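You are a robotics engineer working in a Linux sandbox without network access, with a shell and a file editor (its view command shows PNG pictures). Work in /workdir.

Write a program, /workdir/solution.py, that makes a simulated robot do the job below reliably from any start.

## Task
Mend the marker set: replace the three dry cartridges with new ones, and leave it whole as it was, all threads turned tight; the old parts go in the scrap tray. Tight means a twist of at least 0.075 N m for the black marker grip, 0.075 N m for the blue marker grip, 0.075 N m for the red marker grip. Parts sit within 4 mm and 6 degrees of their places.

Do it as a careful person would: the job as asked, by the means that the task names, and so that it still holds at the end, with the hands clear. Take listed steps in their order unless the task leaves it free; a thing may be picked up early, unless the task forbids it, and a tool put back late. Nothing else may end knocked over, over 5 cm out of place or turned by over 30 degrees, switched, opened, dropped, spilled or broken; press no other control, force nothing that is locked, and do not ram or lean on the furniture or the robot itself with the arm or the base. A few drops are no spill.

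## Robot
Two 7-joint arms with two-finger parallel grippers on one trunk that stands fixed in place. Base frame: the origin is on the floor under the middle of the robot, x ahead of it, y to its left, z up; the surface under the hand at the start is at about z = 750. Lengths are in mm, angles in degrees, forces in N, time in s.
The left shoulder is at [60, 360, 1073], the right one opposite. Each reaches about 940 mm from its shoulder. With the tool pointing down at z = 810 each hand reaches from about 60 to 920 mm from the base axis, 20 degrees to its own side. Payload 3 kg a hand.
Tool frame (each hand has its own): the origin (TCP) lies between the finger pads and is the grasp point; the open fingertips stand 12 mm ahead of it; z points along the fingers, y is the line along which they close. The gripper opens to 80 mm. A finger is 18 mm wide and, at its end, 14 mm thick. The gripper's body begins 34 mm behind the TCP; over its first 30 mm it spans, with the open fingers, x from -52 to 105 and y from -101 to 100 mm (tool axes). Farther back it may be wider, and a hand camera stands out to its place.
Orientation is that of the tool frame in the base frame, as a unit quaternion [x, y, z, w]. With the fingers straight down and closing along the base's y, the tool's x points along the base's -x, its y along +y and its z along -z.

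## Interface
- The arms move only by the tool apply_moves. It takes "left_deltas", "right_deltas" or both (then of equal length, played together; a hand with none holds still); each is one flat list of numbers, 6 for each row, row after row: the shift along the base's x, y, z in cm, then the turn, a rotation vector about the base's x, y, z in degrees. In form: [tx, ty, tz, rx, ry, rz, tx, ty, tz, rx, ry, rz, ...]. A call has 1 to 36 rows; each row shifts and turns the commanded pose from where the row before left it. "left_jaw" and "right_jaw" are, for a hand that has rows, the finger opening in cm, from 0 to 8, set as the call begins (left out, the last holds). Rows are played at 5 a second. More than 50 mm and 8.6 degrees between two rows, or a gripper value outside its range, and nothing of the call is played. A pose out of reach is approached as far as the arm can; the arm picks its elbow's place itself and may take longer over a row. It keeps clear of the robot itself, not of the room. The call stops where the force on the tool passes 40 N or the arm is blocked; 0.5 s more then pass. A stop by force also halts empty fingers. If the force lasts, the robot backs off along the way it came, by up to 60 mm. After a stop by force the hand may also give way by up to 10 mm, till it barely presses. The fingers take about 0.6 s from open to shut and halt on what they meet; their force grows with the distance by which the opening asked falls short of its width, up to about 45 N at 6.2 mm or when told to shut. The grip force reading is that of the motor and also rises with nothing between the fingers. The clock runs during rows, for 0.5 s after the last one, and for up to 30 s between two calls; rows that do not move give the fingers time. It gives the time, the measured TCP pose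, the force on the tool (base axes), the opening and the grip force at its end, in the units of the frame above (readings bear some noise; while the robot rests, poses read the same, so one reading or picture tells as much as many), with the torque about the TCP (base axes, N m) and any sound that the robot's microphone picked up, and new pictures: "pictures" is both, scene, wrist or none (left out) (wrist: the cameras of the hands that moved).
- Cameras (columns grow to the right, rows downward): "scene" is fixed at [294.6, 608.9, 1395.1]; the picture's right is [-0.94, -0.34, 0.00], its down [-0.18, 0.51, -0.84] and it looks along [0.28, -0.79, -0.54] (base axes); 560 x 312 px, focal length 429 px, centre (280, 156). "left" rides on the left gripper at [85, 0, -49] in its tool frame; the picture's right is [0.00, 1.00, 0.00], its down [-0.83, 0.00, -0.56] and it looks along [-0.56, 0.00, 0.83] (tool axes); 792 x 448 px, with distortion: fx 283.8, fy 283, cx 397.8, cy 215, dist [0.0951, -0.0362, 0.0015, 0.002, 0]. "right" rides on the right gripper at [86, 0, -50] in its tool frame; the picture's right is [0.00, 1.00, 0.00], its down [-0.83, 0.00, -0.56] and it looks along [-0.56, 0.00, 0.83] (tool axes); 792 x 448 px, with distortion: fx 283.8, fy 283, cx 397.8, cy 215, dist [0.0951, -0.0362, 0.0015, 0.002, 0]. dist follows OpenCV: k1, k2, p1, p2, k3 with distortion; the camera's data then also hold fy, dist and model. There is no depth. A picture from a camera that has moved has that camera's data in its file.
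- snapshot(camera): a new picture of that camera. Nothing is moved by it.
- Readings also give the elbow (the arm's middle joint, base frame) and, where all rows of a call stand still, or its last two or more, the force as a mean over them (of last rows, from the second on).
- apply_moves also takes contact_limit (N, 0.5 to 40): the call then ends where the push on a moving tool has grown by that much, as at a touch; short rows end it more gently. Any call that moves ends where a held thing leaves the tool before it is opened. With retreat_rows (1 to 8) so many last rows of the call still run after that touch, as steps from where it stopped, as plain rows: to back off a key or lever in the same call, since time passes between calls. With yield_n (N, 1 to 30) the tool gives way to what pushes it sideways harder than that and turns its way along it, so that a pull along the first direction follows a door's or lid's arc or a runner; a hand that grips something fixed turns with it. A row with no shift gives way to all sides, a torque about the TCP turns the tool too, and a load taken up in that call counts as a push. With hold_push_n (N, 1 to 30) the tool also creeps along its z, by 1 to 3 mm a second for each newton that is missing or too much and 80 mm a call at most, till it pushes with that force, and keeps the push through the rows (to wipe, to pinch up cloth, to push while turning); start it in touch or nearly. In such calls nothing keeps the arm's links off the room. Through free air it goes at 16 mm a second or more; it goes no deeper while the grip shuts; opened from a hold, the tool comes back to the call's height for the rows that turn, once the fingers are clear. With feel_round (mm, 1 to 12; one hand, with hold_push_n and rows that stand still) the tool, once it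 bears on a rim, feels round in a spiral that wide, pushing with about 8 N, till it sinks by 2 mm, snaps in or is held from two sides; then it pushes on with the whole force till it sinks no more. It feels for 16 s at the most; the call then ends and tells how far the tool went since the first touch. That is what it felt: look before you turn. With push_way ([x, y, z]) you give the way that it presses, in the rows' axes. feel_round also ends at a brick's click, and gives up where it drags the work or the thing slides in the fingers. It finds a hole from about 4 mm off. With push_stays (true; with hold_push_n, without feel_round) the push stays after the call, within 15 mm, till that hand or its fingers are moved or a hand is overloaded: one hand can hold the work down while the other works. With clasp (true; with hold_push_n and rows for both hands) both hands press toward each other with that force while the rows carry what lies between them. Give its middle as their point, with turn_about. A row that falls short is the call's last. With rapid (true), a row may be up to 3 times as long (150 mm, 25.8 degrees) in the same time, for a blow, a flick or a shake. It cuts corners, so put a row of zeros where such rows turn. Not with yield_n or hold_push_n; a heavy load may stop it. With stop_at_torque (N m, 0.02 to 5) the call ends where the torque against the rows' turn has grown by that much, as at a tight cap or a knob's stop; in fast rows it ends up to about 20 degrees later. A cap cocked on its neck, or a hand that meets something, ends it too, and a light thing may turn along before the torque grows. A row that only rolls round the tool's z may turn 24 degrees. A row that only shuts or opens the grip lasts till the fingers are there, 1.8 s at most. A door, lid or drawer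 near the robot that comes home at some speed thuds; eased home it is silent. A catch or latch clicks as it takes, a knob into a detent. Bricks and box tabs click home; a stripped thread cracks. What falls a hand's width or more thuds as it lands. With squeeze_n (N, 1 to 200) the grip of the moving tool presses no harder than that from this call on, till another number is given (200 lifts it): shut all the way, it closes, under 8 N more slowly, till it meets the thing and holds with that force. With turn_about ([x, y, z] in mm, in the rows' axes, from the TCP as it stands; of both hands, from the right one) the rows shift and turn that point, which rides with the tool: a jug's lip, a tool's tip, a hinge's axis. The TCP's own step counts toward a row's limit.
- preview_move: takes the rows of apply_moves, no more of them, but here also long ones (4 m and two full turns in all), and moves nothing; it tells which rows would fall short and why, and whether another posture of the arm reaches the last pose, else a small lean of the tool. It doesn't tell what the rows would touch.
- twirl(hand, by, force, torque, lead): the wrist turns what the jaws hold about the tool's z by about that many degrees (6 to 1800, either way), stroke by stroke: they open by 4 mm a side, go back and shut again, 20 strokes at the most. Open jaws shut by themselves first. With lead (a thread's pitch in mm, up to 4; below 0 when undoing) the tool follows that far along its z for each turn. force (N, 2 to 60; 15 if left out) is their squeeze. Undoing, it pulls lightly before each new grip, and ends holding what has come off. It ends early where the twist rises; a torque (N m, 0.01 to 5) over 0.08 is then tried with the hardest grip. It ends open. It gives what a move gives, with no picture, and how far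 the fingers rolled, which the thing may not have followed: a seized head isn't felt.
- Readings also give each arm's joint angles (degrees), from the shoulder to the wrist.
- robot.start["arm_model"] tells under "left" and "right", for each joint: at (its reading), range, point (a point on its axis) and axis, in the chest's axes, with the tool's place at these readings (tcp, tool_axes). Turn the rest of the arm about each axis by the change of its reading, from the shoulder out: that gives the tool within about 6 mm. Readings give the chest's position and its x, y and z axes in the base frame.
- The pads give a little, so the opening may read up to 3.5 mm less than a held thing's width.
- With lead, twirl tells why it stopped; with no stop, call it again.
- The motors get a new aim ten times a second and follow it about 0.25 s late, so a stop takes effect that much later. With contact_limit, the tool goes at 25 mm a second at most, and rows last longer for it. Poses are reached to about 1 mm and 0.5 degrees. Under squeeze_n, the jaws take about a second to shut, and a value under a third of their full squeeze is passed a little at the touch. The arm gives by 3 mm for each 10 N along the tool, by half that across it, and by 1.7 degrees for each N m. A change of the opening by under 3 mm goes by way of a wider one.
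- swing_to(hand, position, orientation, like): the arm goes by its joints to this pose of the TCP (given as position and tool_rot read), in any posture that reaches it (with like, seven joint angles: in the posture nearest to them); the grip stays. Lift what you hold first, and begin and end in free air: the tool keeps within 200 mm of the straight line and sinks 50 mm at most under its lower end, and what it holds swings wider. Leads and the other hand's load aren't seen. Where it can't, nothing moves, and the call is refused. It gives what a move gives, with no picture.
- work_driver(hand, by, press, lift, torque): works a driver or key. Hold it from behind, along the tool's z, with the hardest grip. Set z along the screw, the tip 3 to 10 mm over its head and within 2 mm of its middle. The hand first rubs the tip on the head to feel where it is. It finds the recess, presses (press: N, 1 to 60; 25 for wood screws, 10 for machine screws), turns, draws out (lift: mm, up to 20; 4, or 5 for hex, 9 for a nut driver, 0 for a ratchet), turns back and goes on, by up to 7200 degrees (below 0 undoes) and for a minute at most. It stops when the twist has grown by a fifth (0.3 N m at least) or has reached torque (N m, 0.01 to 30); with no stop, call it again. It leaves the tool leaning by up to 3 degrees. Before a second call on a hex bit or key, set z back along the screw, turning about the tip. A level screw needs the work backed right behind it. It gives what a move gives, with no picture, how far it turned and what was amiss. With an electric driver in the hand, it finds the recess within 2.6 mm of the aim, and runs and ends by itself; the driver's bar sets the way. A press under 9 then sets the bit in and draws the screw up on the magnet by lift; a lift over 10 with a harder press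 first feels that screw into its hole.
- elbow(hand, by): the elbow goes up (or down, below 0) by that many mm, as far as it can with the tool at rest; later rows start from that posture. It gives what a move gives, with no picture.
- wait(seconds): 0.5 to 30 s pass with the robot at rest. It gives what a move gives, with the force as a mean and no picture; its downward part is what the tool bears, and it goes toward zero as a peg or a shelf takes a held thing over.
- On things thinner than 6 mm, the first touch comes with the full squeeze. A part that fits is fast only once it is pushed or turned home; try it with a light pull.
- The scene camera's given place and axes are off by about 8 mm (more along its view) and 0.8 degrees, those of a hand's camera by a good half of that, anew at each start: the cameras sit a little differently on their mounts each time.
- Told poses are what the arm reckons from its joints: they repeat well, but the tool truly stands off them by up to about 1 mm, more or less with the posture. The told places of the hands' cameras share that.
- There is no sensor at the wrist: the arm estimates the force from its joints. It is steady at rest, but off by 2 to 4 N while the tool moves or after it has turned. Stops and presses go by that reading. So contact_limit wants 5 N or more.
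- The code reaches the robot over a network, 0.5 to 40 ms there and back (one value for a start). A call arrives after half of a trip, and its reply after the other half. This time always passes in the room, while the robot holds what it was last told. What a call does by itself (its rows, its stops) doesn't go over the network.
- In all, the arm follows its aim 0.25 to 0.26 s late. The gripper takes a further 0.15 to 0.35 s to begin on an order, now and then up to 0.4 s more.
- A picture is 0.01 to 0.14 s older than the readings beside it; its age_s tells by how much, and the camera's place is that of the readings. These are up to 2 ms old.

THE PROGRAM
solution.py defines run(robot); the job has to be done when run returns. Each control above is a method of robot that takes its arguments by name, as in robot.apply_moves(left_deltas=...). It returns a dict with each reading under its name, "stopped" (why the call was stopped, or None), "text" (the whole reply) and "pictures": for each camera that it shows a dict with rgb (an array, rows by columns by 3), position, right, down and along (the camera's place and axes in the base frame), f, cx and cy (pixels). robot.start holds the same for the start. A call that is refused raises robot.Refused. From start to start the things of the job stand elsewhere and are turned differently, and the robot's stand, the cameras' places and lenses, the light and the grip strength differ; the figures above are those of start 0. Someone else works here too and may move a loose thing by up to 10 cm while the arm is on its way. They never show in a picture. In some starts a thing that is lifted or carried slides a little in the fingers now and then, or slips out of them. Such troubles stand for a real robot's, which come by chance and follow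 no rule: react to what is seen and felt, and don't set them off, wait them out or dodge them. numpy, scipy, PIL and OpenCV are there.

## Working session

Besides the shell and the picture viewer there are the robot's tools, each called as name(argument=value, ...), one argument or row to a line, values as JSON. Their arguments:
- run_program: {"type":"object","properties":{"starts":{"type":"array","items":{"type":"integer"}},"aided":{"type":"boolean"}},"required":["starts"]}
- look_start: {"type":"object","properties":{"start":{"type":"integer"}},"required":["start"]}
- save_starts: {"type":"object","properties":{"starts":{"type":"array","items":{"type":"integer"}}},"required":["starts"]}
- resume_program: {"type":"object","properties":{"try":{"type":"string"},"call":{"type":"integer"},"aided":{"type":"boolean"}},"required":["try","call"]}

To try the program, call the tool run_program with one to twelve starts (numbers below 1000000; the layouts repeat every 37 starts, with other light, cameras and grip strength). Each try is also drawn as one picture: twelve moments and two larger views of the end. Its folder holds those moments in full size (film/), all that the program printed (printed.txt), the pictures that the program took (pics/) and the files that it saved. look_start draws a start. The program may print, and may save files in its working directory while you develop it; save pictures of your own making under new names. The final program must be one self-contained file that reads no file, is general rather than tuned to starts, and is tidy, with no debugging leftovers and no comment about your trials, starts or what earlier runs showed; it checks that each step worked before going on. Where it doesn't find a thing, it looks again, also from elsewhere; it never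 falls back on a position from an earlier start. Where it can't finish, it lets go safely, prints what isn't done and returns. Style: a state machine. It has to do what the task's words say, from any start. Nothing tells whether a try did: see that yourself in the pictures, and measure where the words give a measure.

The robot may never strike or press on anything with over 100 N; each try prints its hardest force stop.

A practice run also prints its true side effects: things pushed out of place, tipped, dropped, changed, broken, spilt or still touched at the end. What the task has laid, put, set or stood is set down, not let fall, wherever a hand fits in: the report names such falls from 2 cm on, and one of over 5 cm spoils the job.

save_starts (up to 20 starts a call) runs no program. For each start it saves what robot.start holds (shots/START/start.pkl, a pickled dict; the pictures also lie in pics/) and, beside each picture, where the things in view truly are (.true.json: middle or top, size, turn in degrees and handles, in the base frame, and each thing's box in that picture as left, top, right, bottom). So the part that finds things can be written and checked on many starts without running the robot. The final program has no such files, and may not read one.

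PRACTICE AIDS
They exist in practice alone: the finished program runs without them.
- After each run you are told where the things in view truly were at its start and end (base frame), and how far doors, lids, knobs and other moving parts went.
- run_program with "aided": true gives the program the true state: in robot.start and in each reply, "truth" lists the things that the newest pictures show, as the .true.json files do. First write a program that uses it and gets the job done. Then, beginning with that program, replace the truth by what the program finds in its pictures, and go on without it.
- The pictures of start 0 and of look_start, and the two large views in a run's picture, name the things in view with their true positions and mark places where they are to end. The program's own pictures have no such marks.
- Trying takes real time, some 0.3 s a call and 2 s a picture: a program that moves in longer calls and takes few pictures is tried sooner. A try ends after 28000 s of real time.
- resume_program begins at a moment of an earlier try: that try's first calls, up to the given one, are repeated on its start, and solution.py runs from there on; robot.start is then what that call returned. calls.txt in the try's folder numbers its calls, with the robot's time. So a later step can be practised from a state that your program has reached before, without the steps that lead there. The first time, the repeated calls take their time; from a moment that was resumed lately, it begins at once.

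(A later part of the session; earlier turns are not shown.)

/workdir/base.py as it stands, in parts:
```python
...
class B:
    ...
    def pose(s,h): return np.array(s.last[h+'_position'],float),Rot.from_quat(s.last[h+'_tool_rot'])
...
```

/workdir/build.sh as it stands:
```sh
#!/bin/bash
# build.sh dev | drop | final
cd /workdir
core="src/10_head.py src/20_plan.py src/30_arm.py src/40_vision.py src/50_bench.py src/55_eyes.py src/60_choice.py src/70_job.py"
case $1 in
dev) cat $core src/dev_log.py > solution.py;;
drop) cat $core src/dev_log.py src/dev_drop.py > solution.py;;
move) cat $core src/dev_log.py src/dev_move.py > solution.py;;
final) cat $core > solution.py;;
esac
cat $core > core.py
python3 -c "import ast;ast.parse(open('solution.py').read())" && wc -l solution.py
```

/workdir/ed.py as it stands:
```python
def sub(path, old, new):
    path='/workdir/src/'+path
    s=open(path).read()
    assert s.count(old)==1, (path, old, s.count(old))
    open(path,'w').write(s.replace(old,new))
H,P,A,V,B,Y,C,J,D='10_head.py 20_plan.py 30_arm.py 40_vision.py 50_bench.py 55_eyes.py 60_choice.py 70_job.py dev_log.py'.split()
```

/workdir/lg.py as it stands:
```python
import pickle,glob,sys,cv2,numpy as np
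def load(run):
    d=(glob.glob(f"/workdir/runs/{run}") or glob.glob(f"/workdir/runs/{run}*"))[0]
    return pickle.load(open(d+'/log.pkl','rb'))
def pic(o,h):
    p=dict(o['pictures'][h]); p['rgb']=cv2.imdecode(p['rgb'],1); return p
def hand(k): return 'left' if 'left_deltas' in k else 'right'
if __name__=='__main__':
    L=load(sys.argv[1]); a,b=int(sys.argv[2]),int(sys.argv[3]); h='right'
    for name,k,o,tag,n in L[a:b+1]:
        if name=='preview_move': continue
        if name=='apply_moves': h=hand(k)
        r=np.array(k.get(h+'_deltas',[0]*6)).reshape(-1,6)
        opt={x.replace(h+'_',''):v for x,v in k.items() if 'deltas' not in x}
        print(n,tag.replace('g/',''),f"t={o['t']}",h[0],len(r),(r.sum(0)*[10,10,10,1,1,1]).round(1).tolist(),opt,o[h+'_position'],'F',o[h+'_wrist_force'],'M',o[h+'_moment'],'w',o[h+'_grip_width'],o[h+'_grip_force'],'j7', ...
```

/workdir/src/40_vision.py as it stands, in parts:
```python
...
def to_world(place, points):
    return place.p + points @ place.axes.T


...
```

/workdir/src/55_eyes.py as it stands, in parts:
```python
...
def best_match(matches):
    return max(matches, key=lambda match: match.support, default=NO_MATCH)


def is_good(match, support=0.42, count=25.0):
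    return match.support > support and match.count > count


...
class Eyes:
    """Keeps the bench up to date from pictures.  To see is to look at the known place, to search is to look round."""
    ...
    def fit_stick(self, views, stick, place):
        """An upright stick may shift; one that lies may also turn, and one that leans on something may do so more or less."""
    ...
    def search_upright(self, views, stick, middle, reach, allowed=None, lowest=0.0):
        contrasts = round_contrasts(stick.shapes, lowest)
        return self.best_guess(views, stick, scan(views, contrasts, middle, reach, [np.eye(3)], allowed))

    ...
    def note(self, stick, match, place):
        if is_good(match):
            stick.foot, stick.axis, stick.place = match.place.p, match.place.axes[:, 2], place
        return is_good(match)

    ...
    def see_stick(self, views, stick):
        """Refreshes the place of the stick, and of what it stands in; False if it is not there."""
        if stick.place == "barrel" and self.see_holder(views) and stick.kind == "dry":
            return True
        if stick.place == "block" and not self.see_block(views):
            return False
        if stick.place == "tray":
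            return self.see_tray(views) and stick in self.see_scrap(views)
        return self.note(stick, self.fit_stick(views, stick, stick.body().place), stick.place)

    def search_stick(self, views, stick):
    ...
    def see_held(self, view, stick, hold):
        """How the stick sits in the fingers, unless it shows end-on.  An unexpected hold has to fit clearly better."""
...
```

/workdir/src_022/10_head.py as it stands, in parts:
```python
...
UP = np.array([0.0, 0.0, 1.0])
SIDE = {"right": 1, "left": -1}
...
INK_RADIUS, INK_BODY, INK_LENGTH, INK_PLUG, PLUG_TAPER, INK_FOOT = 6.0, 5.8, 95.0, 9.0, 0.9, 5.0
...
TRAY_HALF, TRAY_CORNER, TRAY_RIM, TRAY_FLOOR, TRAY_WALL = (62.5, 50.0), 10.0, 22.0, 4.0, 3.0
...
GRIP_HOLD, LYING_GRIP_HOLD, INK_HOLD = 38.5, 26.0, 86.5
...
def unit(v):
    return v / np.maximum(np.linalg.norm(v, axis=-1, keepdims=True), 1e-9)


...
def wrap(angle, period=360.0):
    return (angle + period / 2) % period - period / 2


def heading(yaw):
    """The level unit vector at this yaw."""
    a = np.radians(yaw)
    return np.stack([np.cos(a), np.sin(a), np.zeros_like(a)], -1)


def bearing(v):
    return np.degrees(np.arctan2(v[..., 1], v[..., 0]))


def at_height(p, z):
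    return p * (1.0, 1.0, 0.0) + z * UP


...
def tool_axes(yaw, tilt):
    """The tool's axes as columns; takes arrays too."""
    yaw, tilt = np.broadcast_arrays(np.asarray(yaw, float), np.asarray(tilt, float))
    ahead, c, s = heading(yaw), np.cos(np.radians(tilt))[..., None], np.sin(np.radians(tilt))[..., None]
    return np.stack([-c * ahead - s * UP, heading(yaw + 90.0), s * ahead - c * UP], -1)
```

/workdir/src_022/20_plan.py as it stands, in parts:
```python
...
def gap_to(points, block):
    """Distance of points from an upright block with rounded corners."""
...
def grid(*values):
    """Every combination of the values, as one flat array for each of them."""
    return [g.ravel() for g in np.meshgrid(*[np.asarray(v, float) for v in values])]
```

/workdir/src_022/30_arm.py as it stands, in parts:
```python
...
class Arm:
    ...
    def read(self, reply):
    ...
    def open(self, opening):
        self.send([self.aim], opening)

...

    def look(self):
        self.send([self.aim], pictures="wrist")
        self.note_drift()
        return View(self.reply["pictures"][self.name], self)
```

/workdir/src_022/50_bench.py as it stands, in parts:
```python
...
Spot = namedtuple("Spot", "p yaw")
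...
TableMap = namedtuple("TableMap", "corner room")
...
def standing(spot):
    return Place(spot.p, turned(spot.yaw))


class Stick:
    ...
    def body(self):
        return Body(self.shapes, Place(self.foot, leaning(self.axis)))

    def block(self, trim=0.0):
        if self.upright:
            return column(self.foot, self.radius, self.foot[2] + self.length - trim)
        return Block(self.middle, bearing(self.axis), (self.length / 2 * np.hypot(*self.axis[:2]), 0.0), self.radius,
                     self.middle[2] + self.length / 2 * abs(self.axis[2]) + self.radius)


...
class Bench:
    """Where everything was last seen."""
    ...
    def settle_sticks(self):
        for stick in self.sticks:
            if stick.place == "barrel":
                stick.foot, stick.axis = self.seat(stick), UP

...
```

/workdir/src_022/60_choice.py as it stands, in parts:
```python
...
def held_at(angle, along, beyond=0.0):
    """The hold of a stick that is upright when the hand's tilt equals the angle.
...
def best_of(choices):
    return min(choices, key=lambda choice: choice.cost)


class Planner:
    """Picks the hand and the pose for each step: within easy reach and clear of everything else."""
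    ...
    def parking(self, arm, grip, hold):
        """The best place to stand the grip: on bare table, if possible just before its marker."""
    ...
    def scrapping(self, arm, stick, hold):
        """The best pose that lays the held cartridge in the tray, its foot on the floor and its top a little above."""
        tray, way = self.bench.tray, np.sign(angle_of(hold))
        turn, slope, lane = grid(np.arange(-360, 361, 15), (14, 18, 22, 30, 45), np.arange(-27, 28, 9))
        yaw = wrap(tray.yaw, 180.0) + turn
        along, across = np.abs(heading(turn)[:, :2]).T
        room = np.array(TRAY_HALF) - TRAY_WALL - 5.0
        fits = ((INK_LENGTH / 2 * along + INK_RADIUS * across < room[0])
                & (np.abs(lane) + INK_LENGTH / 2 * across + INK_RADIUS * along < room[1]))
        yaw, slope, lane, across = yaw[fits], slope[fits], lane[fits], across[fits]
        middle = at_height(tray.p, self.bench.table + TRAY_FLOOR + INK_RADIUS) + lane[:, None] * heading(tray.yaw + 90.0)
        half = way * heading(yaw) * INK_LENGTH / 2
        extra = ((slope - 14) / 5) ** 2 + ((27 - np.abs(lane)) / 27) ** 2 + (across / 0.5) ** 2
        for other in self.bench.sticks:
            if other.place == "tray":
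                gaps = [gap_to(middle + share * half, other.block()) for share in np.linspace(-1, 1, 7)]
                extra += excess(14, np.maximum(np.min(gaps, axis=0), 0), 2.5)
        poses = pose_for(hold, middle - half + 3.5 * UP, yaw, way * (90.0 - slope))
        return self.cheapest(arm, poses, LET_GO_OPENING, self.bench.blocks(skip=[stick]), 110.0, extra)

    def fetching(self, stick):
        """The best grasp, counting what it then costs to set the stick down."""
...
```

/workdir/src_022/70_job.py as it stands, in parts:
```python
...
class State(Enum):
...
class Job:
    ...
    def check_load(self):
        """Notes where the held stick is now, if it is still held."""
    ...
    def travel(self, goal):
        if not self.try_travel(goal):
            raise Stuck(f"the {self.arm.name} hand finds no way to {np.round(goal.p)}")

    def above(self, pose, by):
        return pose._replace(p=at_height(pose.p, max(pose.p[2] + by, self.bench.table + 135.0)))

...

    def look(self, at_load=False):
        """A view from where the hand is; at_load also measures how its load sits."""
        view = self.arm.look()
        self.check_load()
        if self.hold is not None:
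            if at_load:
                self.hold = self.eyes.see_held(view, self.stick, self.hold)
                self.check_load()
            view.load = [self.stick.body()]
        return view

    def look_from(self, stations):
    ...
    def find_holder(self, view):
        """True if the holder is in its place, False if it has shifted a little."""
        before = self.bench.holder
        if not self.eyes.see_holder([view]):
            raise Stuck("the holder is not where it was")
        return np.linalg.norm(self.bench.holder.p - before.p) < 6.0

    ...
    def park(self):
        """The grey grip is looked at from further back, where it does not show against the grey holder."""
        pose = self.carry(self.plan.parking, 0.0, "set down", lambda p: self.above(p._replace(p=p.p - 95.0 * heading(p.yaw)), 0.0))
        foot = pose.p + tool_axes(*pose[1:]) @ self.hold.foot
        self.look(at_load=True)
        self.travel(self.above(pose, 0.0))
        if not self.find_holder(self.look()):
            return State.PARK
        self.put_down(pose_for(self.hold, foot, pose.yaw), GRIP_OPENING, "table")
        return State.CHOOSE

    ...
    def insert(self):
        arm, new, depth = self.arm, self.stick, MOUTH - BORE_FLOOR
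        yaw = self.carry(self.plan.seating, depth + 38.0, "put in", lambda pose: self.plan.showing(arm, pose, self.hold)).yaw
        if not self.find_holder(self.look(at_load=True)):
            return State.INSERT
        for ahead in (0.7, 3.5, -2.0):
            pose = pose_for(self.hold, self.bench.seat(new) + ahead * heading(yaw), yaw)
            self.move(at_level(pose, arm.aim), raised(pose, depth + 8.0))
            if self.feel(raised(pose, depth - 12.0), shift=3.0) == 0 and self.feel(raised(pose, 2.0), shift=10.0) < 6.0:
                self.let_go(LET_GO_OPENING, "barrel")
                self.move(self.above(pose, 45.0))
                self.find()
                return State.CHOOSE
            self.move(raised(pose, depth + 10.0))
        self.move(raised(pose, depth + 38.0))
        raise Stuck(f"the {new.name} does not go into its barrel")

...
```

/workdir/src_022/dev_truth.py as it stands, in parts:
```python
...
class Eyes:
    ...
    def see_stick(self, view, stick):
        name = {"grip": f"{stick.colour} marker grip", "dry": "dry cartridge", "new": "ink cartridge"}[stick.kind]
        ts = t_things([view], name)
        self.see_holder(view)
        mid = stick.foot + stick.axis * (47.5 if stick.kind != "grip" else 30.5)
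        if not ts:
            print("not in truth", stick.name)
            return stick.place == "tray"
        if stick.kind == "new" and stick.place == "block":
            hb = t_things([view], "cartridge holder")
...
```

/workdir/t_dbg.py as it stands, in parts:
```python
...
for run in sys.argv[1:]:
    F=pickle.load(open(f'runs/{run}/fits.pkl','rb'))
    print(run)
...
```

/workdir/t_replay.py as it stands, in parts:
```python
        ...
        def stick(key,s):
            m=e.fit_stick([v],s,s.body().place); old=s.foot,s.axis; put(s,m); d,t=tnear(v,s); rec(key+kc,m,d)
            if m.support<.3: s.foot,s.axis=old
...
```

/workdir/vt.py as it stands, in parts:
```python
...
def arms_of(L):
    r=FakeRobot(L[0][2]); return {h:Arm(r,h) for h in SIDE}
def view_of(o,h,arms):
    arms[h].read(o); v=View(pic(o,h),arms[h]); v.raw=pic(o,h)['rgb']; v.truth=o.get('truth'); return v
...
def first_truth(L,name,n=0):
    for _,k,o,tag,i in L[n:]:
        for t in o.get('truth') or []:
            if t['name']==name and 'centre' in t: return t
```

View /workdir/v/a.png

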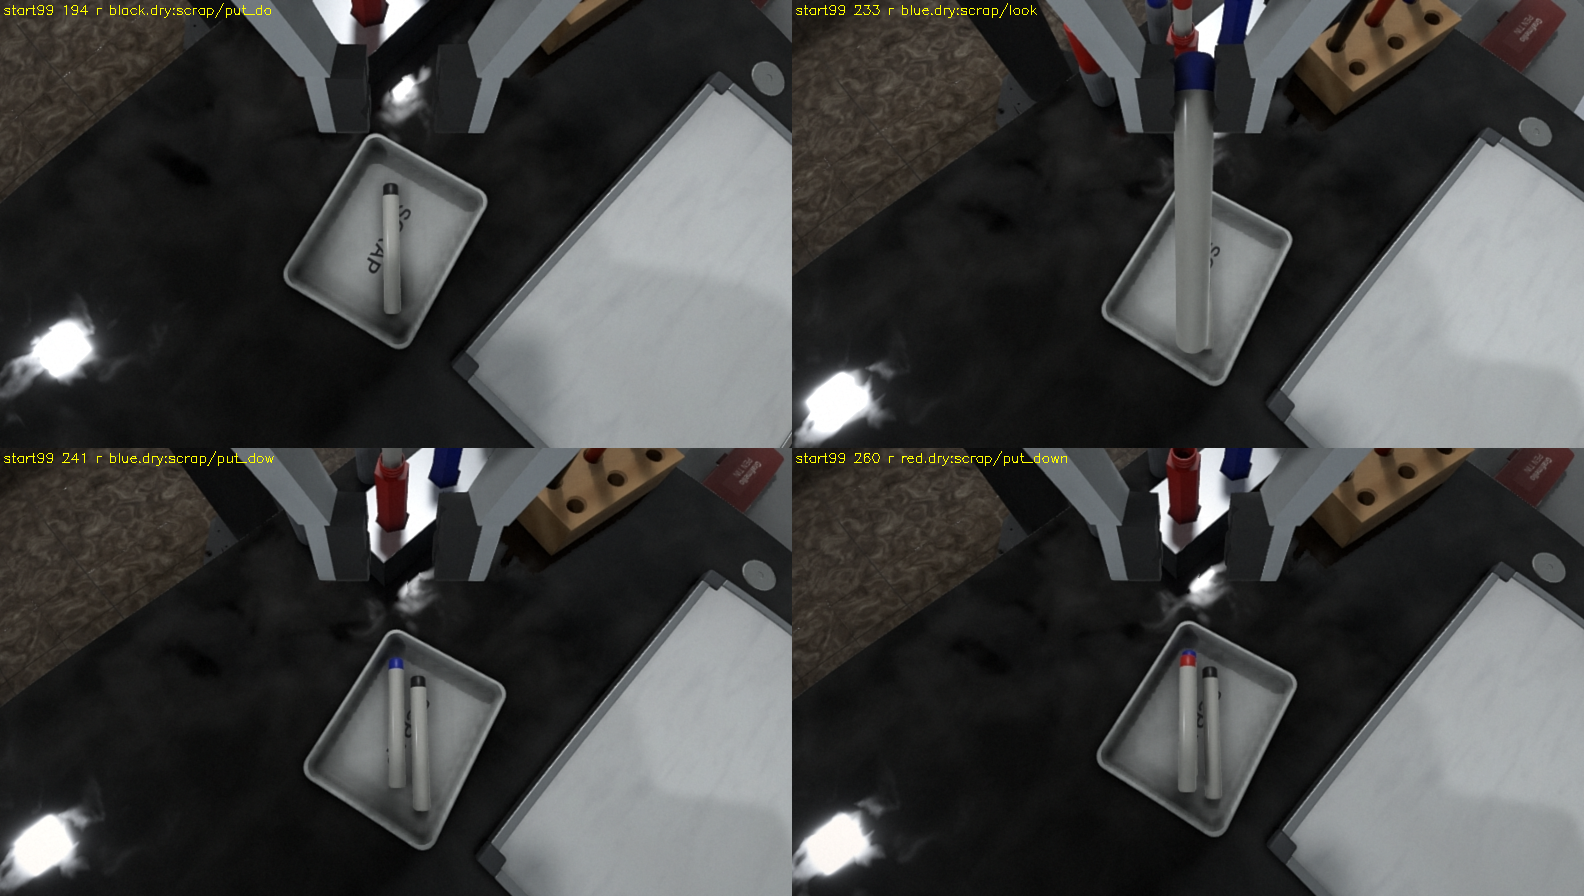

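```bash
cd /workdir && cat > /tmp/e1.py <<'EOF'
from ed import *
sub(C,'''        turn, slope, lane = grid(np.arange(-360, 361, 15), (14, 18, 22, 30, 45), np.arange(-27, 28, 9))
        yaw = wrap(tray.yaw, 180.0) + turn
        along, across = np.abs(heading(turn)[:, :2]).T
        room = np.array(TRAY_HALF) - TRAY_WALL - 5.0
        fits = ((INK_LENGTH / 2 * along + INK_RADIUS * across < room[0])
                & (np.abs(lane) + INK_LENGTH / 2 * across + INK_RADIUS * along < room[1]))
        yaw, slope, lane, across = yaw[fits], slope[fits], lane[fits], across[fits]
        middle = at_height(tray.p, self.bench.table + TRAY_FLOOR + INK_RADIUS) + lane[:, None] * heading(tray.yaw + 90.0)
        half = way * heading(yaw) * INK_LENGTH / 2
        extra = ((slope - 14) / 5) ** 2 + ((27 - np.abs(lane)) / 27) ** 2 + (across / 0.5) ** 2
''','''        turns = [half_turn + skew for half_turn in range(-360, 361, 180) for skew in range(-45, 46, 15)]
        turn, slope, lane = grid(turns, (14, 18, 22, 30, 45), np.linspace(-1, 1, 7))
        along, across = heading(turn), np.round(heading(turn + 90.0), 6)
        play = np.append(TRAY_HALF, 0.0) - TRAY_WALL - 5.0 - np.abs(along) * INK_LENGTH / 2 - np.abs(across) * INK_RADIUS
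        aside = lane[:, None] * np.sign(across) * np.minimum(play, 27.0)
        middle, yaw = to_world(standing(tray), aside + (TRAY_FLOOR + INK_RADIUS) * UP), tray.yaw + turn
        half = way * heading(yaw) * INK_LENGTH / 2
        extra = ((slope - 14) / 5) ** 2 + (1 - np.abs(lane)) ** 2 + (along[:, 1] / 0.5) ** 2
''')
sub(Y,'''        return self.note(stick, self.fit_stick(views, stick, stick.body().place), stick.place)
''','''        match = self.fit_stick(views, stick, stick.body().place)
        if stick.place == "table" and stick.upright and not is_good(match, 0.7):
            match = best_match([match, self.search_upright(views, stick, stick.foot, 30.0)])
            return is_good(match, 0.55) and self.note(stick, match, "table")
        return self.note(stick, match, stick.place)
''')
sub(J,'''    def look(self, at_load=False):
        """A view from where the hand is; at_load also measures how its load sits."""
        view = self.arm.look()
        self.check_load()
        if self.hold is not None:
            if at_load:
                self.hold = self.eyes.see_held(view, self.stick, self.hold)
                self.check_load()
            view.load = [self.stick.body()]
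        return view
''','''    def look(self):
        view = self.arm.look()
        self.check_load()
        if self.hold is not None:
            view.load = [self.stick.body()]
        return view

    def measure_load(self, view):
        """Learns how the stick sits in the fingers."""
        view.load = []
        self.hold = self.eyes.see_held(view, self.stick, self.hold)
        self.check_load()
''')
sub(J,'''        self.look(at_load=True)
        self.travel(self.above(pose, 0.0))
''','''        self.measure_load(self.look())
        self.travel(self.above(pose, 0.0))
''')
sub(J,'''        if not self.find_holder(self.look(at_load=True)):
            return State.INSERT
''','''        view = self.look()
        if not self.find_holder(view):
            return State.INSERT
        self.measure_load(view)
''')
sub(J,'''        if not self.find_holder(self.look(at_load=True)):
            return State.FIT
''','''        view = self.look()
        if not self.find_holder(view):
            return State.FIT
        self.measure_load(view)
''')
EOF
python3 /tmp/e1.py; grep -n "def spot" -A2 src/55_eyes.py; cat t_plan.py | head -50
```

```text
54:    def spot(self, match):
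55-        return Spot(at_height(match.place.p, self.bench.table), bearing(match.place.axes[:, 0]))
56-
exec(open('src/10_head.py').read()); exec(open('src/20_plan.py').read())
from layouts import layout
import time
np.set_printoptions(precision=1,suppress=True,linewidth=200)
SH={'right':np.array([60,-360,1073.]),'left':np.array([60,360,1073.])}
for h,p,y,t,j in [('right',(500.7,-222.6,1125.2),0,0,(68.1,14.8)),('right',(490,-5,830),0,25,(24.2,105.4)),('right',(689,84,920),0,0,(69.5,47.4)),('right',(550,-63,880),0,30,(0,96)),('left',(600,120,950),-90,30,(0,-104.5)),('left',(560,60,1075),-90,56,(0,-115.6))]:
    q=posture(SH[h],SIDE[h],np.array(p,float),y,t); print(q.stretch,q.bend,q.roll,j)
print(len(hand_skin(30)))
YAW=np.arange(-110,291,10)
def tray_blocks(c,yaw):
    A=turned(yaw); a,b=TRAY_HALF
    return [Block(c+A@(s*(a-1.5),0,0),yaw,(1.5,b),0,772) for s in(1,-1)]+[Block(c+A@(0,s*(b-1.5),0),yaw,(a,1.5),0,772) for s in(1,-1)]
def costs(h,p,yaw,tilt,op,blocks):
    c=strain(SH[h],SIDE[h],p,yaw,tilt); ok=np.isfinite(c); g=np.full(len(c),-99.)
    if ok.any(): g[ok]=clearance(SH[h],SIDE[h],p[ok],yaw[ok],tilt[ok],op,blocks,750)
    return np.where(g<2.5,np.inf,c+(np.maximum(12-g,0)/4)**2),g
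for s in range(27):
    t0=time.time()
    L=layout(s); b=L['blue']; M={c:b+(0,58*(i-1),0) for i,c in enumerate(COLOURS)}
    park={'red':b+(-64,-84,0),'blue':b+(-64,-26,0),'black':b+(-64,84,0)}
    base=[Block(b+(-4,0,0),0,HOLDER_HALF,0,784)]+[column(m,12,824) for m in M.values()]+[column(m,8.5,829.5) for m in M.values()]+[column(p,10,820) for p in park.values()]
    base+=[Block(L['ink']['red'],L['ink_yaw']+90,BLOCK_HALF,0,780)]+tray_blocks(L['tray'],L['tray_yaw'])
    def obst(skip=None): return base+[column(m,6,854.5) for c,m in M.items() if skip!=('m',c)]+[column(m,6,850) for c,m in L['ink'].items() if skip!=('i',c)]
    out=f'{s}: '
    for c in COLOURS:
        best=(np.inf,)
        for h in SH:
            T=np.arange(0,46,5.); yaw,tilt=grid(SIDE[h]*YAW,T)
            c1,g1=costs(h,np.tile(L['ink'][c]+INK_HOLD*UP,(len(yaw),1)),yaw,tilt,26,obst(('i',c)))
            c2,g2=costs(h,np.tile(at_height(M[c],750+BORE_FLOOR+INK_HOLD+2),(len(yaw),1)),yaw,tilt,24,obst(('m',c)))
            for t in T:
                i=np.flatnonzero(tilt==t); a=i[np.argmin(c1[i])]; d=i[np.argmin(c2[i])]
                tot=c1[a]+c2[d]+(t/30)**2
                if tot<best[0]: best=(round(tot,1),h[0],t,yaw[a],round(g1[a]),yaw[d],round(g2[d]))
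        out+=' '.join(str(x) for x in best)+' | '
    out+='\n     dry: '
    # scrap
    plc={}
    for h in SH:
        for tg in (-65,-55,-48,25,32,40,48):
            yaw,inc=grid(SIDE[h]*YAW,[12,20,30]); sg=np.sign(tg); tilt=tg-sg*(90-inc)
            d=heading(yaw)*-sg
            dev=np.abs(wrap(bearing(d)-L['tray_yaw'],180))
            ci=np.cos(np.radians(inc))[:,None]; si=np.sin(np.radians(inc))[:,None]
            p=L['tray']+UP*(TRAY_FLOOR+8)-d*(INK_HOLD*ci-47.5)+UP*INK_HOLD*si
            c,g=costs(h,p,yaw,tilt,22,obst()); c=c+np.where(dev>55,np.inf,(dev/30)**2)+((inc-12)/6)**2
            i=np.argmin(c); plc[h,tg]=(c[i],yaw[i],inc[i],round(dev[i]),round(g[i]))
    for c in COLOURS:
        best=(np.inf,)
        for (h,tg),v in plc.items():
```

```bash
cd /workdir && cat > t_lanes.py <<'EOF'
from vt import *
if os.environ.get('OLD'): exec(open('src_022/60_choice.py').read())
def bench_of(d):
    b=Bench(); b.table=d['table']; b.holder=Spot(*d['holder']); b.tray=Spot(*d['tray']); b.ink_block=Spot(*d['ink_block']); b.table_map=TableMap(*d['table_map'])
    for m,(s,l) in zip(b.markers,d['markers']): m.socket=s
    return b
for run in sys.argv[1:]:
    run=os.path.basename(run); S=pickle.load(open(f'runs/{run}/search.pkl','rb'))
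    if len(S)<2: continue
    b=bench_of(S[-1][1]); arms=list(arms_of(load(run)).values()); P=Planner(b,arms); b.settle_sticks(); t0=time.time()
    for i,m in enumerate(b.markers):
        m.new.place='block'; m.new.foot=to_world(standing(b.ink_block),np.array([0,38.*(i-1),5]))
    for m in b.markers[::-1]:
        h=held_at(0.,GRIP_HOLD); m.grip.place='hand'; c=best_of([P.parking(a,m.grip,h) for a in arms]); m.grip.foot=c.pose.p+tool_axes(*c.pose[1:])@h.foot; m.grip.place='table'
    out=''
    for m in b.markers[::-1]:
        g=P.fetching(m.dry); m.dry.place='hand'; c=P.scrapping(g.arm,m.dry,g.hold); A=tool_axes(*c.pose[1:])
        m.dry.foot=at_height(c.pose.p+A@g.hold.foot,b.table+10); ax=A@g.hold.axis; m.dry.axis=unit(at_height(ax,0.))
        gap=min([gap_to(m.dry.foot+np.linspace(0,95,9)[:,None]*m.dry.axis,o.block()).min()-6 for o in b.sticks if o.place=='tray'],default=0)
        m.dry.place='tray'
        out+=f' | {g.arm.name[0]} c{c.cost:5.1f} skew {wrap(bearing(ax)-b.tray.yaw,180):4.0f} slope {np.degrees(np.arcsin(ax[2])):3.0f} gap {gap:5.1f}'
    print(run[-8:],out,f'{time.time()-t0:.0f}s',flush=True)
EOF
export OMP_NUM_THREADS=1; R="runs/019_* runs/020_* runs/021_* runs/022_*"; (python3 t_lanes.py $R > /tmp/a.txt & OLD=1 python3 t_lanes.py $R > /tmp/b.txt; wait); cat /tmp/a.txt; echo; awk -F'gap' '{if ($3+0<4 || $4+0<4) print}' /tmp/b.txt
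```

```text
_start63  | r c  1.0 skew   -0 slope  14 gap   0.0 | r c  3.3 skew   -0 slope  22 gap   6.0 | r c  3.3 skew  -15 slope  18 gap   9.3 5s
_start74  | r c  0.8 skew    0 slope  14 gap   0.0 | l c  1.7 skew    0 slope  18 gap   6.0 | r c  3.4 skew    0 slope  22 gap   6.0 5s
_start78  | r c  1.3 skew   -0 slope  14 gap   0.0 | l c  3.1 skew  -15 slope  22 gap   9.3 | r c  3.4 skew   -0 slope  22 gap   6.0 8s
_start79  | r c  0.5 skew    0 slope  14 gap   0.0 | r c  1.8 skew    0 slope  18 gap   6.0 | r c  3.2 skew    0 slope  22 gap   6.0 5s
_start80  | r c  2.6 skew   -0 slope  14 gap   0.0 | r c  3.6 skew   -0 slope  22 gap   6.0 | r c  5.0 skew  -15 slope  18 gap   9.3 4s
_start81  | r c  0.5 skew    0 slope  14 gap   0.0 | r c  1.7 skew    0 slope  18 gap   6.0 | r c  3.2 skew    0 slope  22 gap   6.0 6s
_start82  | r c  0.5 skew    0 slope  14 gap   0.0 | r c  1.9 skew    0 slope  18 gap   6.0 | r c  3.2 skew    0 slope  22 gap   6.0 4s
_start83  | r c  0.5 skew   -0 slope  14 gap   0.0 | r c  1.7 skew   -0 slope  18 gap   6.0 | r c  3.2 skew   -0 slope  22 gap   6.0 5s
_start84  | r c  0.5 skew   -0 slope  14 gap   0.0 | r c  2.0 skew   -0 slope  18 gap   6.0 | r c  3.2 skew   -0 slope  22 gap   6.0 5s
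_start85  | r c  3.0 skew  -30 slope  18 gap   0.0 | r c  4.0 skew  -30 slope  22 gap  10.0 | r c 18.5 skew  -30 slope  22 gap  -1.0 3s
_start86  | r c  0.5 skew    0 slope  14 gap   0.0 | r c  1.7 skew    0 slope  18 gap   6.0 | r c  3.2 skew    0 slope  22 gap   6.0 5s
_start87  | r c  0.9 skew    0 slope  14 gap   0.0 | l c  4.6 skew   15 slope  18 gap   9.3 | r c  3.4 skew    0 slope  22 gap   6.0 6s
_start49  | r c  0.5 skew   -0 slope  14 gap   0.0 | r c  1.7 skew   -0 slope  18 gap   6.0 | r c  3.2 skew   -0 slope  22 gap   6.0 5s
_start50  | r c  0.8 skew    0 slope  14 gap   0.0 | l c  4.6 skew   15 slope  18 gap   9.3 | r c  3.2 skew    0 slope  22 gap   6.0 6s
_start51  | r c  0.5 skew   -0 slope  14 gap   0.0 | r c  1.8 skew    0 slope  18 gap   6.0 | r c  3.2 skew    0 slope  22 gap   6.0 5s
_start52  | r c  0.5 skew    0 slope  14 gap   0.0 | r c  1.7 skew    0 slope  18 gap   6.0 | r c  3.2 skew    0 slope  22 gap   6.0 5s
_start53  | r c  3.1 skew  -15 slope  18 gap   0.0 | r c  3.0 skew   15 slope  18 gap  11.2 | r c 28.0 skew   15 slope  18 gap  -3.7 3s
_start54  | r c  0.6 skew    0 slope  14 gap   0.0 | r c  2.9 skew    0 slope  18 gap   6.0 | r c  3.2 skew    0 slope  22 gap   6.0 5s
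_start55  | r c  0.5 skew   -0 slope  14 gap   0.0 | r c  1.8 skew   -0 slope  18 gap   6.0 | r c  3.2 skew   -0 slope  22 gap   6.0 5s
_start56  | r c  4.8 skew  -30 slope  14 gap   0.0 | r c  5.4 skew  -30 slope  22 gap  10.0 | r c 21.5 skew  -30 slope  18 gap  -1.0 3s
_start57  | r c  0.5 skew    0 slope  14 gap   0.0 | r c  2.0 skew    0 slope  18 gap   6.0 | r c  3.2 skew    0 slope  22 gap   6.0 6s
_start58  | r c  0.6 skew    0 slope  14 gap   0.0 | r c  2.2 skew    0 slope  18 gap   6.0 | r c  3.2 skew    0 slope  22 gap   6.0 5s
_start59  | r c  0.6 skew   -0 slope  14 gap   0.0 | r c  1.9 skew   -0 slope  18 gap   6.0 | r c  3.2 skew   -0 slope  22 gap   6.0 6s
_start60  | r c  1.2 skew    0 slope  14 gap   0.0 | r c  2.5 skew    0 slope  18 gap   6.0 | r c  3.3 skew    0 slope  22 gap   6.0 6s
_start88  | r c  0.5 skew    0 slope  14 gap   0.0 | r c  2.1 skew    0 slope  18 gap   6.0 | r c  3.2 skew    0 slope  22 gap   6.0 6s
_start89  | r c  0.5 skew    0 slope  14 gap   0.0 | r c  1.7 skew    0 slope  18 gap   6.0 | r c  3.2 skew    0 slope  22 gap   6.0 5s
_start90  | r c  2.9 skew   -0 slope  14 gap   0.0 | r c  3.5 skew   15 slope  18 gap   9.3 | r c  6.8 skew   -0 slope  22 gap   6.0 3s
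_start91  | r c  0.6 skew    0 slope  14 gap   0.0 | r c  3.0 skew    0 slope  18 gap   6.0 | r c  3.2 skew    0 slope  22 gap   6.0 5s
_start92  | r c  0.5 skew    0 slope  14 gap   0.0 | r c  1.7 skew    0 slope  18 gap   6.0 | r c  3.2 skew   -0 slope  22 gap   6.0 5s
_start93  | r c  4.8 skew  -30 slope  14 gap   0.0 | r c  5.4 skew  -30 slope  22 gap  10.0 | r c 21.5 skew  -30 slope  18 gap  -1.0 3s
start100  | r c  0.8 skew   -0 slope  14 gap   0.0 | r c  3.3 skew   -0 slope  22 gap   6.0 | r c  3.1 skew  -15 slope  18 gap   9.3 4s
start111  | r c  0.7 skew   -0 slope  14 gap   0.0 | l c  1.7 skew    0 slope  18 gap   6.0 | r c  3.4 skew   -0 slope  22 gap   6.0 5s
start112  | r c  6.3 skew  -30 slope  14 gap   0.0 | r c  7.3 skew  -30 slope  22 gap  10.0 | r c 23.4 skew  -30 slope  18 gap  -1.0 2s
_start92  | r c  0.5 skew   -0 slope  14 gap   0.0 | r c  1.7 skew   -0 slope  18 gap   6.0 | r c  3.2 skew   -0 slope  22 gap   6.0 5s
_start95  | r c  0.6 skew    0 slope  14 gap   0.0 | r c  1.8 skew    0 slope  18 gap   6.0 | r c  3.2 skew    0 slope  22 gap   6.0 5s
_start96  | r c  0.6 skew   -0 slope  14 gap   0.0 | r c  1.9 skew   -0 slope  18 gap   6.0 | r c  3.2 skew   -0 slope  22 gap   6.0 6s
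_start97  | r c  1.2 skew   -0 slope  14 gap   0.0 | r c  2.7 skew   15 slope  18 gap   9.3 | r c  3.3 skew   -0 slope  22 gap   6.0 6s
_start98  | r c  1.5 skew   15 slope  14 gap   0.0 | r c  2.9 skew   15 slope  22 gap  12.9 | r c  3.3 skew   15 slope  18 gap  12.9 4s
_start99  | r c  5.1 skew   30 slope  22 gap   0.0 | r c  5.4 skew   30 slope  18 gap  10.0 | r c 20.0 skew   30 slope  18 gap  -1.0 3s

_start78  | r c  1.1 skew   15 slope  14 gap   0.0 | l c  3.7 skew    0 slope  18 gap  20.7 | r c  6.7 skew   -0 slope  18 gap   2.8 5s
_start85  | r c  3.2 skew  -30 slope  14 gap   0.0 | r c  7.6 skew  -15 slope  22 gap   2.2 | r c 36.4 skew  -15 slope  18 gap -12.0 3s
_start53  | r c  2.4 skew   15 slope  14 gap   0.0 | r c  5.5 skew    0 slope  22 gap  11.8 | r c 25.7 skew    0 slope  22 gap  -3.0 3s
_start56  | r c  4.9 skew  -30 slope  14 gap   0.0 | r c  9.1 skew  -30 slope  22 gap   3.6 | r c 40.3 skew  -30 slope  18 gap -12.0 3s
_start90  | r c  2.9 skew   -0 slope  14 gap   0.0 | r c  6.8 skew   -0 slope  22 gap   6.0 | r c  8.6 skew   15 slope  18 gap   2.7 3s
_start93  | r c  4.9 skew  -30 slope  14 gap   0.0 | r c  9.2 skew  -30 slope  22 gap   3.6 | r c 40.3 skew  -30 slope  18 gap -12.0 3s
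start112  | r c  6.8 skew  -30 slope  14 gap   0.0 | r c 11.0 skew  -30 slope  22 gap   3.6 | r c 42.3 skew  -30 slope  22 gap -12.0 2s
_start98  | r c  0.9 skew   15 slope  14 gap   0.0 | r c  2.6 skew    0 slope  22 gap  11.8 | r c 21.9 skew   15 slope  18 gap  -3.3 3s
_start99  | r c  5.2 skew   30 slope  14 gap   0.0 | r c  9.2 skew   30 slope  22 gap   3.6 | r c 40.3 skew   30 slope  18 gap -12.0 3s
```

```bash
cd /workdir && cat > t_local.py <<'EOF'
from vt import *
import collections
for d in sorted(glob.glob('runs/02[12]_*')):
    run=os.path.basename(d); F=pickle.load(open(d+'/fits.pkl','rb')); S=pickle.load(open(d+'/search.pkl','rb'))
    cnt=collections.Counter((f[0],f[2]) for f in F if f[1]=='fit_stick')
    cases=[f for f in F if f[1]=='fit_stick' and cnt[f[0],f[2]]==1 and f[3]==1 and 'grip' in f[2] and f[7][2]<752 and f[4]<0.7]
    if not cases: continue
    L=load(run); arms=arms_of(L)
    for h in SIDE: arms[h].camera_error=S[0][3][h]
    for f in cases:
        o=L[f[0]][2]; v=view_of(o,next(iter(o['pictures'])),arms)
        st=next(s[1] for s in S if s[0]>f[0]); b=Bench(); b.table=st['table']; b.holder=Spot(*st['holder']); b.tray=Spot(*st['tray']); b.ink_block=Spot(*st['ink_block'])
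        for m,(s,l) in zip(b.markers,st['markers']): m.socket=s
        for s,(p,ft,ax) in zip(b.sticks,st['sticks']): s.place,s.foot,s.axis=p,ft,ax
        g=next(s for s in b.sticks if s.name==f[2]); g.foot=f[7]-f[6]; e=Eyes(b)
        m=e.search_upright([v],g,g.foot,30.); t=first_truth(L,f[2].replace(' grip',' marker grip'),f[0])
        print(run,f[0],f[2],'was',f[4],'off',(g.foot-t['centre'])[:2].round(),'local',round(m.support,2),round(m.count),m.place and (m.place.p-t['centre'])[:2].round(1))
EOF
OMP_NUM_THREADS=1 python3 t_local.py
```

```text
021_start88 340 black grip was 0.11 off [-98. -18.] local 0.26 96 [-84.8  -2.7]
021_start89 414 blue grip was 0.2 off [-1. -8.] local 0.92 142 [0.2 0.2]
021_start90 325 black grip was 0.18 off [-10.   4.] local 0.83 84 [1.  0.6]
021_start91 411 red grip was 0.05 off [-10.  75.] local 0.24 140 [-40.3  99. ]
021_start93 451 red grip was 0.0 off [ 81. -34.] local 0.02 130 [ 99.6 -40.8]
022_start100 464 red grip was 0.15 off [  3. -24.] local 0.67 136 [-1.1 -0.2]
022_start111 422 blue grip was 0.06 off [14. 64.] local 0.1 92 [40.2 31.3]
022_start112 393 blue grip was 0.11 off [-18.  -5.] local 0.84 129 [ 0.2 -0.2]
022_start92 391 blue grip was 0.09 off [-15. 100.] local 0.1 154 [-48.3 107. ]
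022_start95 443 blue grip was 0.21 off [-12.  -2.] local 0.83 132 [-0.9 -1.3]
022_start96 328 black grip was 0.48 off [-2. 15.] local 0.84 97 [0.3 1.3]
022_start96 336 black grip was 0.44 off [ 1. 21.] local 0.21 98 [-2.6  1.4]
022_start96 339 black grip was 0.51 off [ 5. 16.] local 0.87 102 [0.8 1.6]
022_start97 384 blue grip was 0.12 off [-29.  51.] local 0.12 128 [-19.7  31.1]
022_start98 369 black grip was 0.3 off [-86.  52.] local 0.24 94 [-62.2  24.1]
022_start99 455 red grip was 0.02 off [ 10. -82.] local 0.0 141 [ 22.1 -64.7]
```

```bash
cd /workdir && grep -n "1 - np.abs(lane)" src/60_choice.py && sed -i 's|+ (1 - np.abs(lane)) \*\* 2 +|+ 2.0 * (1 - np.abs(lane)) +|' src/60_choice.py && export OMP_NUM_THREADS=1; (python3 t_lanes.py 019_start85 020_start53 020_start56 022_start112 022_start99 019_start78 > /tmp/a.txt & python3 t_lanes.py 019_start63 019_start74 019_start80 020_start50 021_start90 022_start98 020_start49 > /tmp/b.txt; wait); cat /tmp/a.txt /tmp/b.txt
```

```text
202:        extra = ((slope - 14) / 5) ** 2 + (1 - np.abs(lane)) ** 2 + (along[:, 1] / 0.5) ** 2
_start85  | r c  4.0 skew  -15 slope  22 gap   0.0 | r c  3.9 skew  -30 slope  18 gap  11.1 | r c 27.7 skew  -30 slope  18 gap  -1.0 4s
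_start53  | r c  3.1 skew  -15 slope  18 gap   0.0 | r c  3.0 skew   15 slope  18 gap  11.2 | r c 28.8 skew   15 slope  18 gap  -3.7 3s
_start56  | r c  5.4 skew  -30 slope  22 gap   0.0 | r c  5.8 skew  -45 slope  22 gap   7.3 | r c 36.9 skew  -30 slope  22 gap -12.0 3s
start112  | r c  7.2 skew  -45 slope  22 gap   0.0 | r c  7.4 skew  -30 slope  22 gap   7.0 | r c 38.5 skew  -45 slope  22 gap -12.0 3s
_start99  | r c  5.1 skew   30 slope  22 gap   0.0 | r c  5.8 skew   45 slope  22 gap   7.3 | r c 36.6 skew   30 slope  22 gap -12.0 5s
_start78  | r c  2.2 skew   -0 slope  14 gap   0.0 | l c  3.1 skew  -15 slope  22 gap   9.3 | r c  3.4 skew   -0 slope  22 gap   6.0 13s
_start63  | r c  1.9 skew   -0 slope  14 gap   0.0 | r c  3.3 skew   -0 slope  22 gap   6.0 | r c  3.3 skew  -15 slope  18 gap   9.3 6s
_start74  | r c  1.7 skew    0 slope  14 gap   0.0 | l c  2.6 skew    0 slope  18 gap   6.0 | r c  3.4 skew    0 slope  22 gap   6.0 8s
_start80  | r c  3.2 skew   -0 slope  22 gap   0.0 | r c  4.1 skew  -15 slope  18 gap  10.7 | r c  6.8 skew  -15 slope  18 gap   4.6 5s
_start50  | r c  1.7 skew    0 slope  14 gap   0.0 | l c  4.6 skew   15 slope  18 gap   9.3 | r c  3.2 skew    0 slope  22 gap   6.0 10s
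_start90  | r c  3.0 skew  -15 slope  18 gap   0.0 | r c  3.5 skew   15 slope  18 gap  11.2 | r c 27.1 skew   -0 slope  14 gap   0.6 5s
_start98  | r c  2.5 skew   15 slope  14 gap   0.0 | r c  2.9 skew   15 slope  22 gap  12.9 | r c  3.3 skew   15 slope  18 gap  12.9 8s
_start49  | r c  1.4 skew   -0 slope  14 gap   0.0 | r c  2.6 skew   -0 slope  22 gap  24.0 | r c  3.2 skew   -0 slope  22 gap   6.0 8s
```

```bash
cd /workdir && sed -i 's|+ 2.0 \* (1 - np.abs(lane)) +|+ (1 - np.abs(lane)) ** 2 +|' src/60_choice.py && grep -n "np.abs(lane)" src/60_choice.py && ./build.sh move
```

```text
202:        extra = ((slope - 14) / 5) ** 2 + (1 - np.abs(lane)) ** 2 + (along[:, 1] / 0.5) ** 2
1927 solution.py
```

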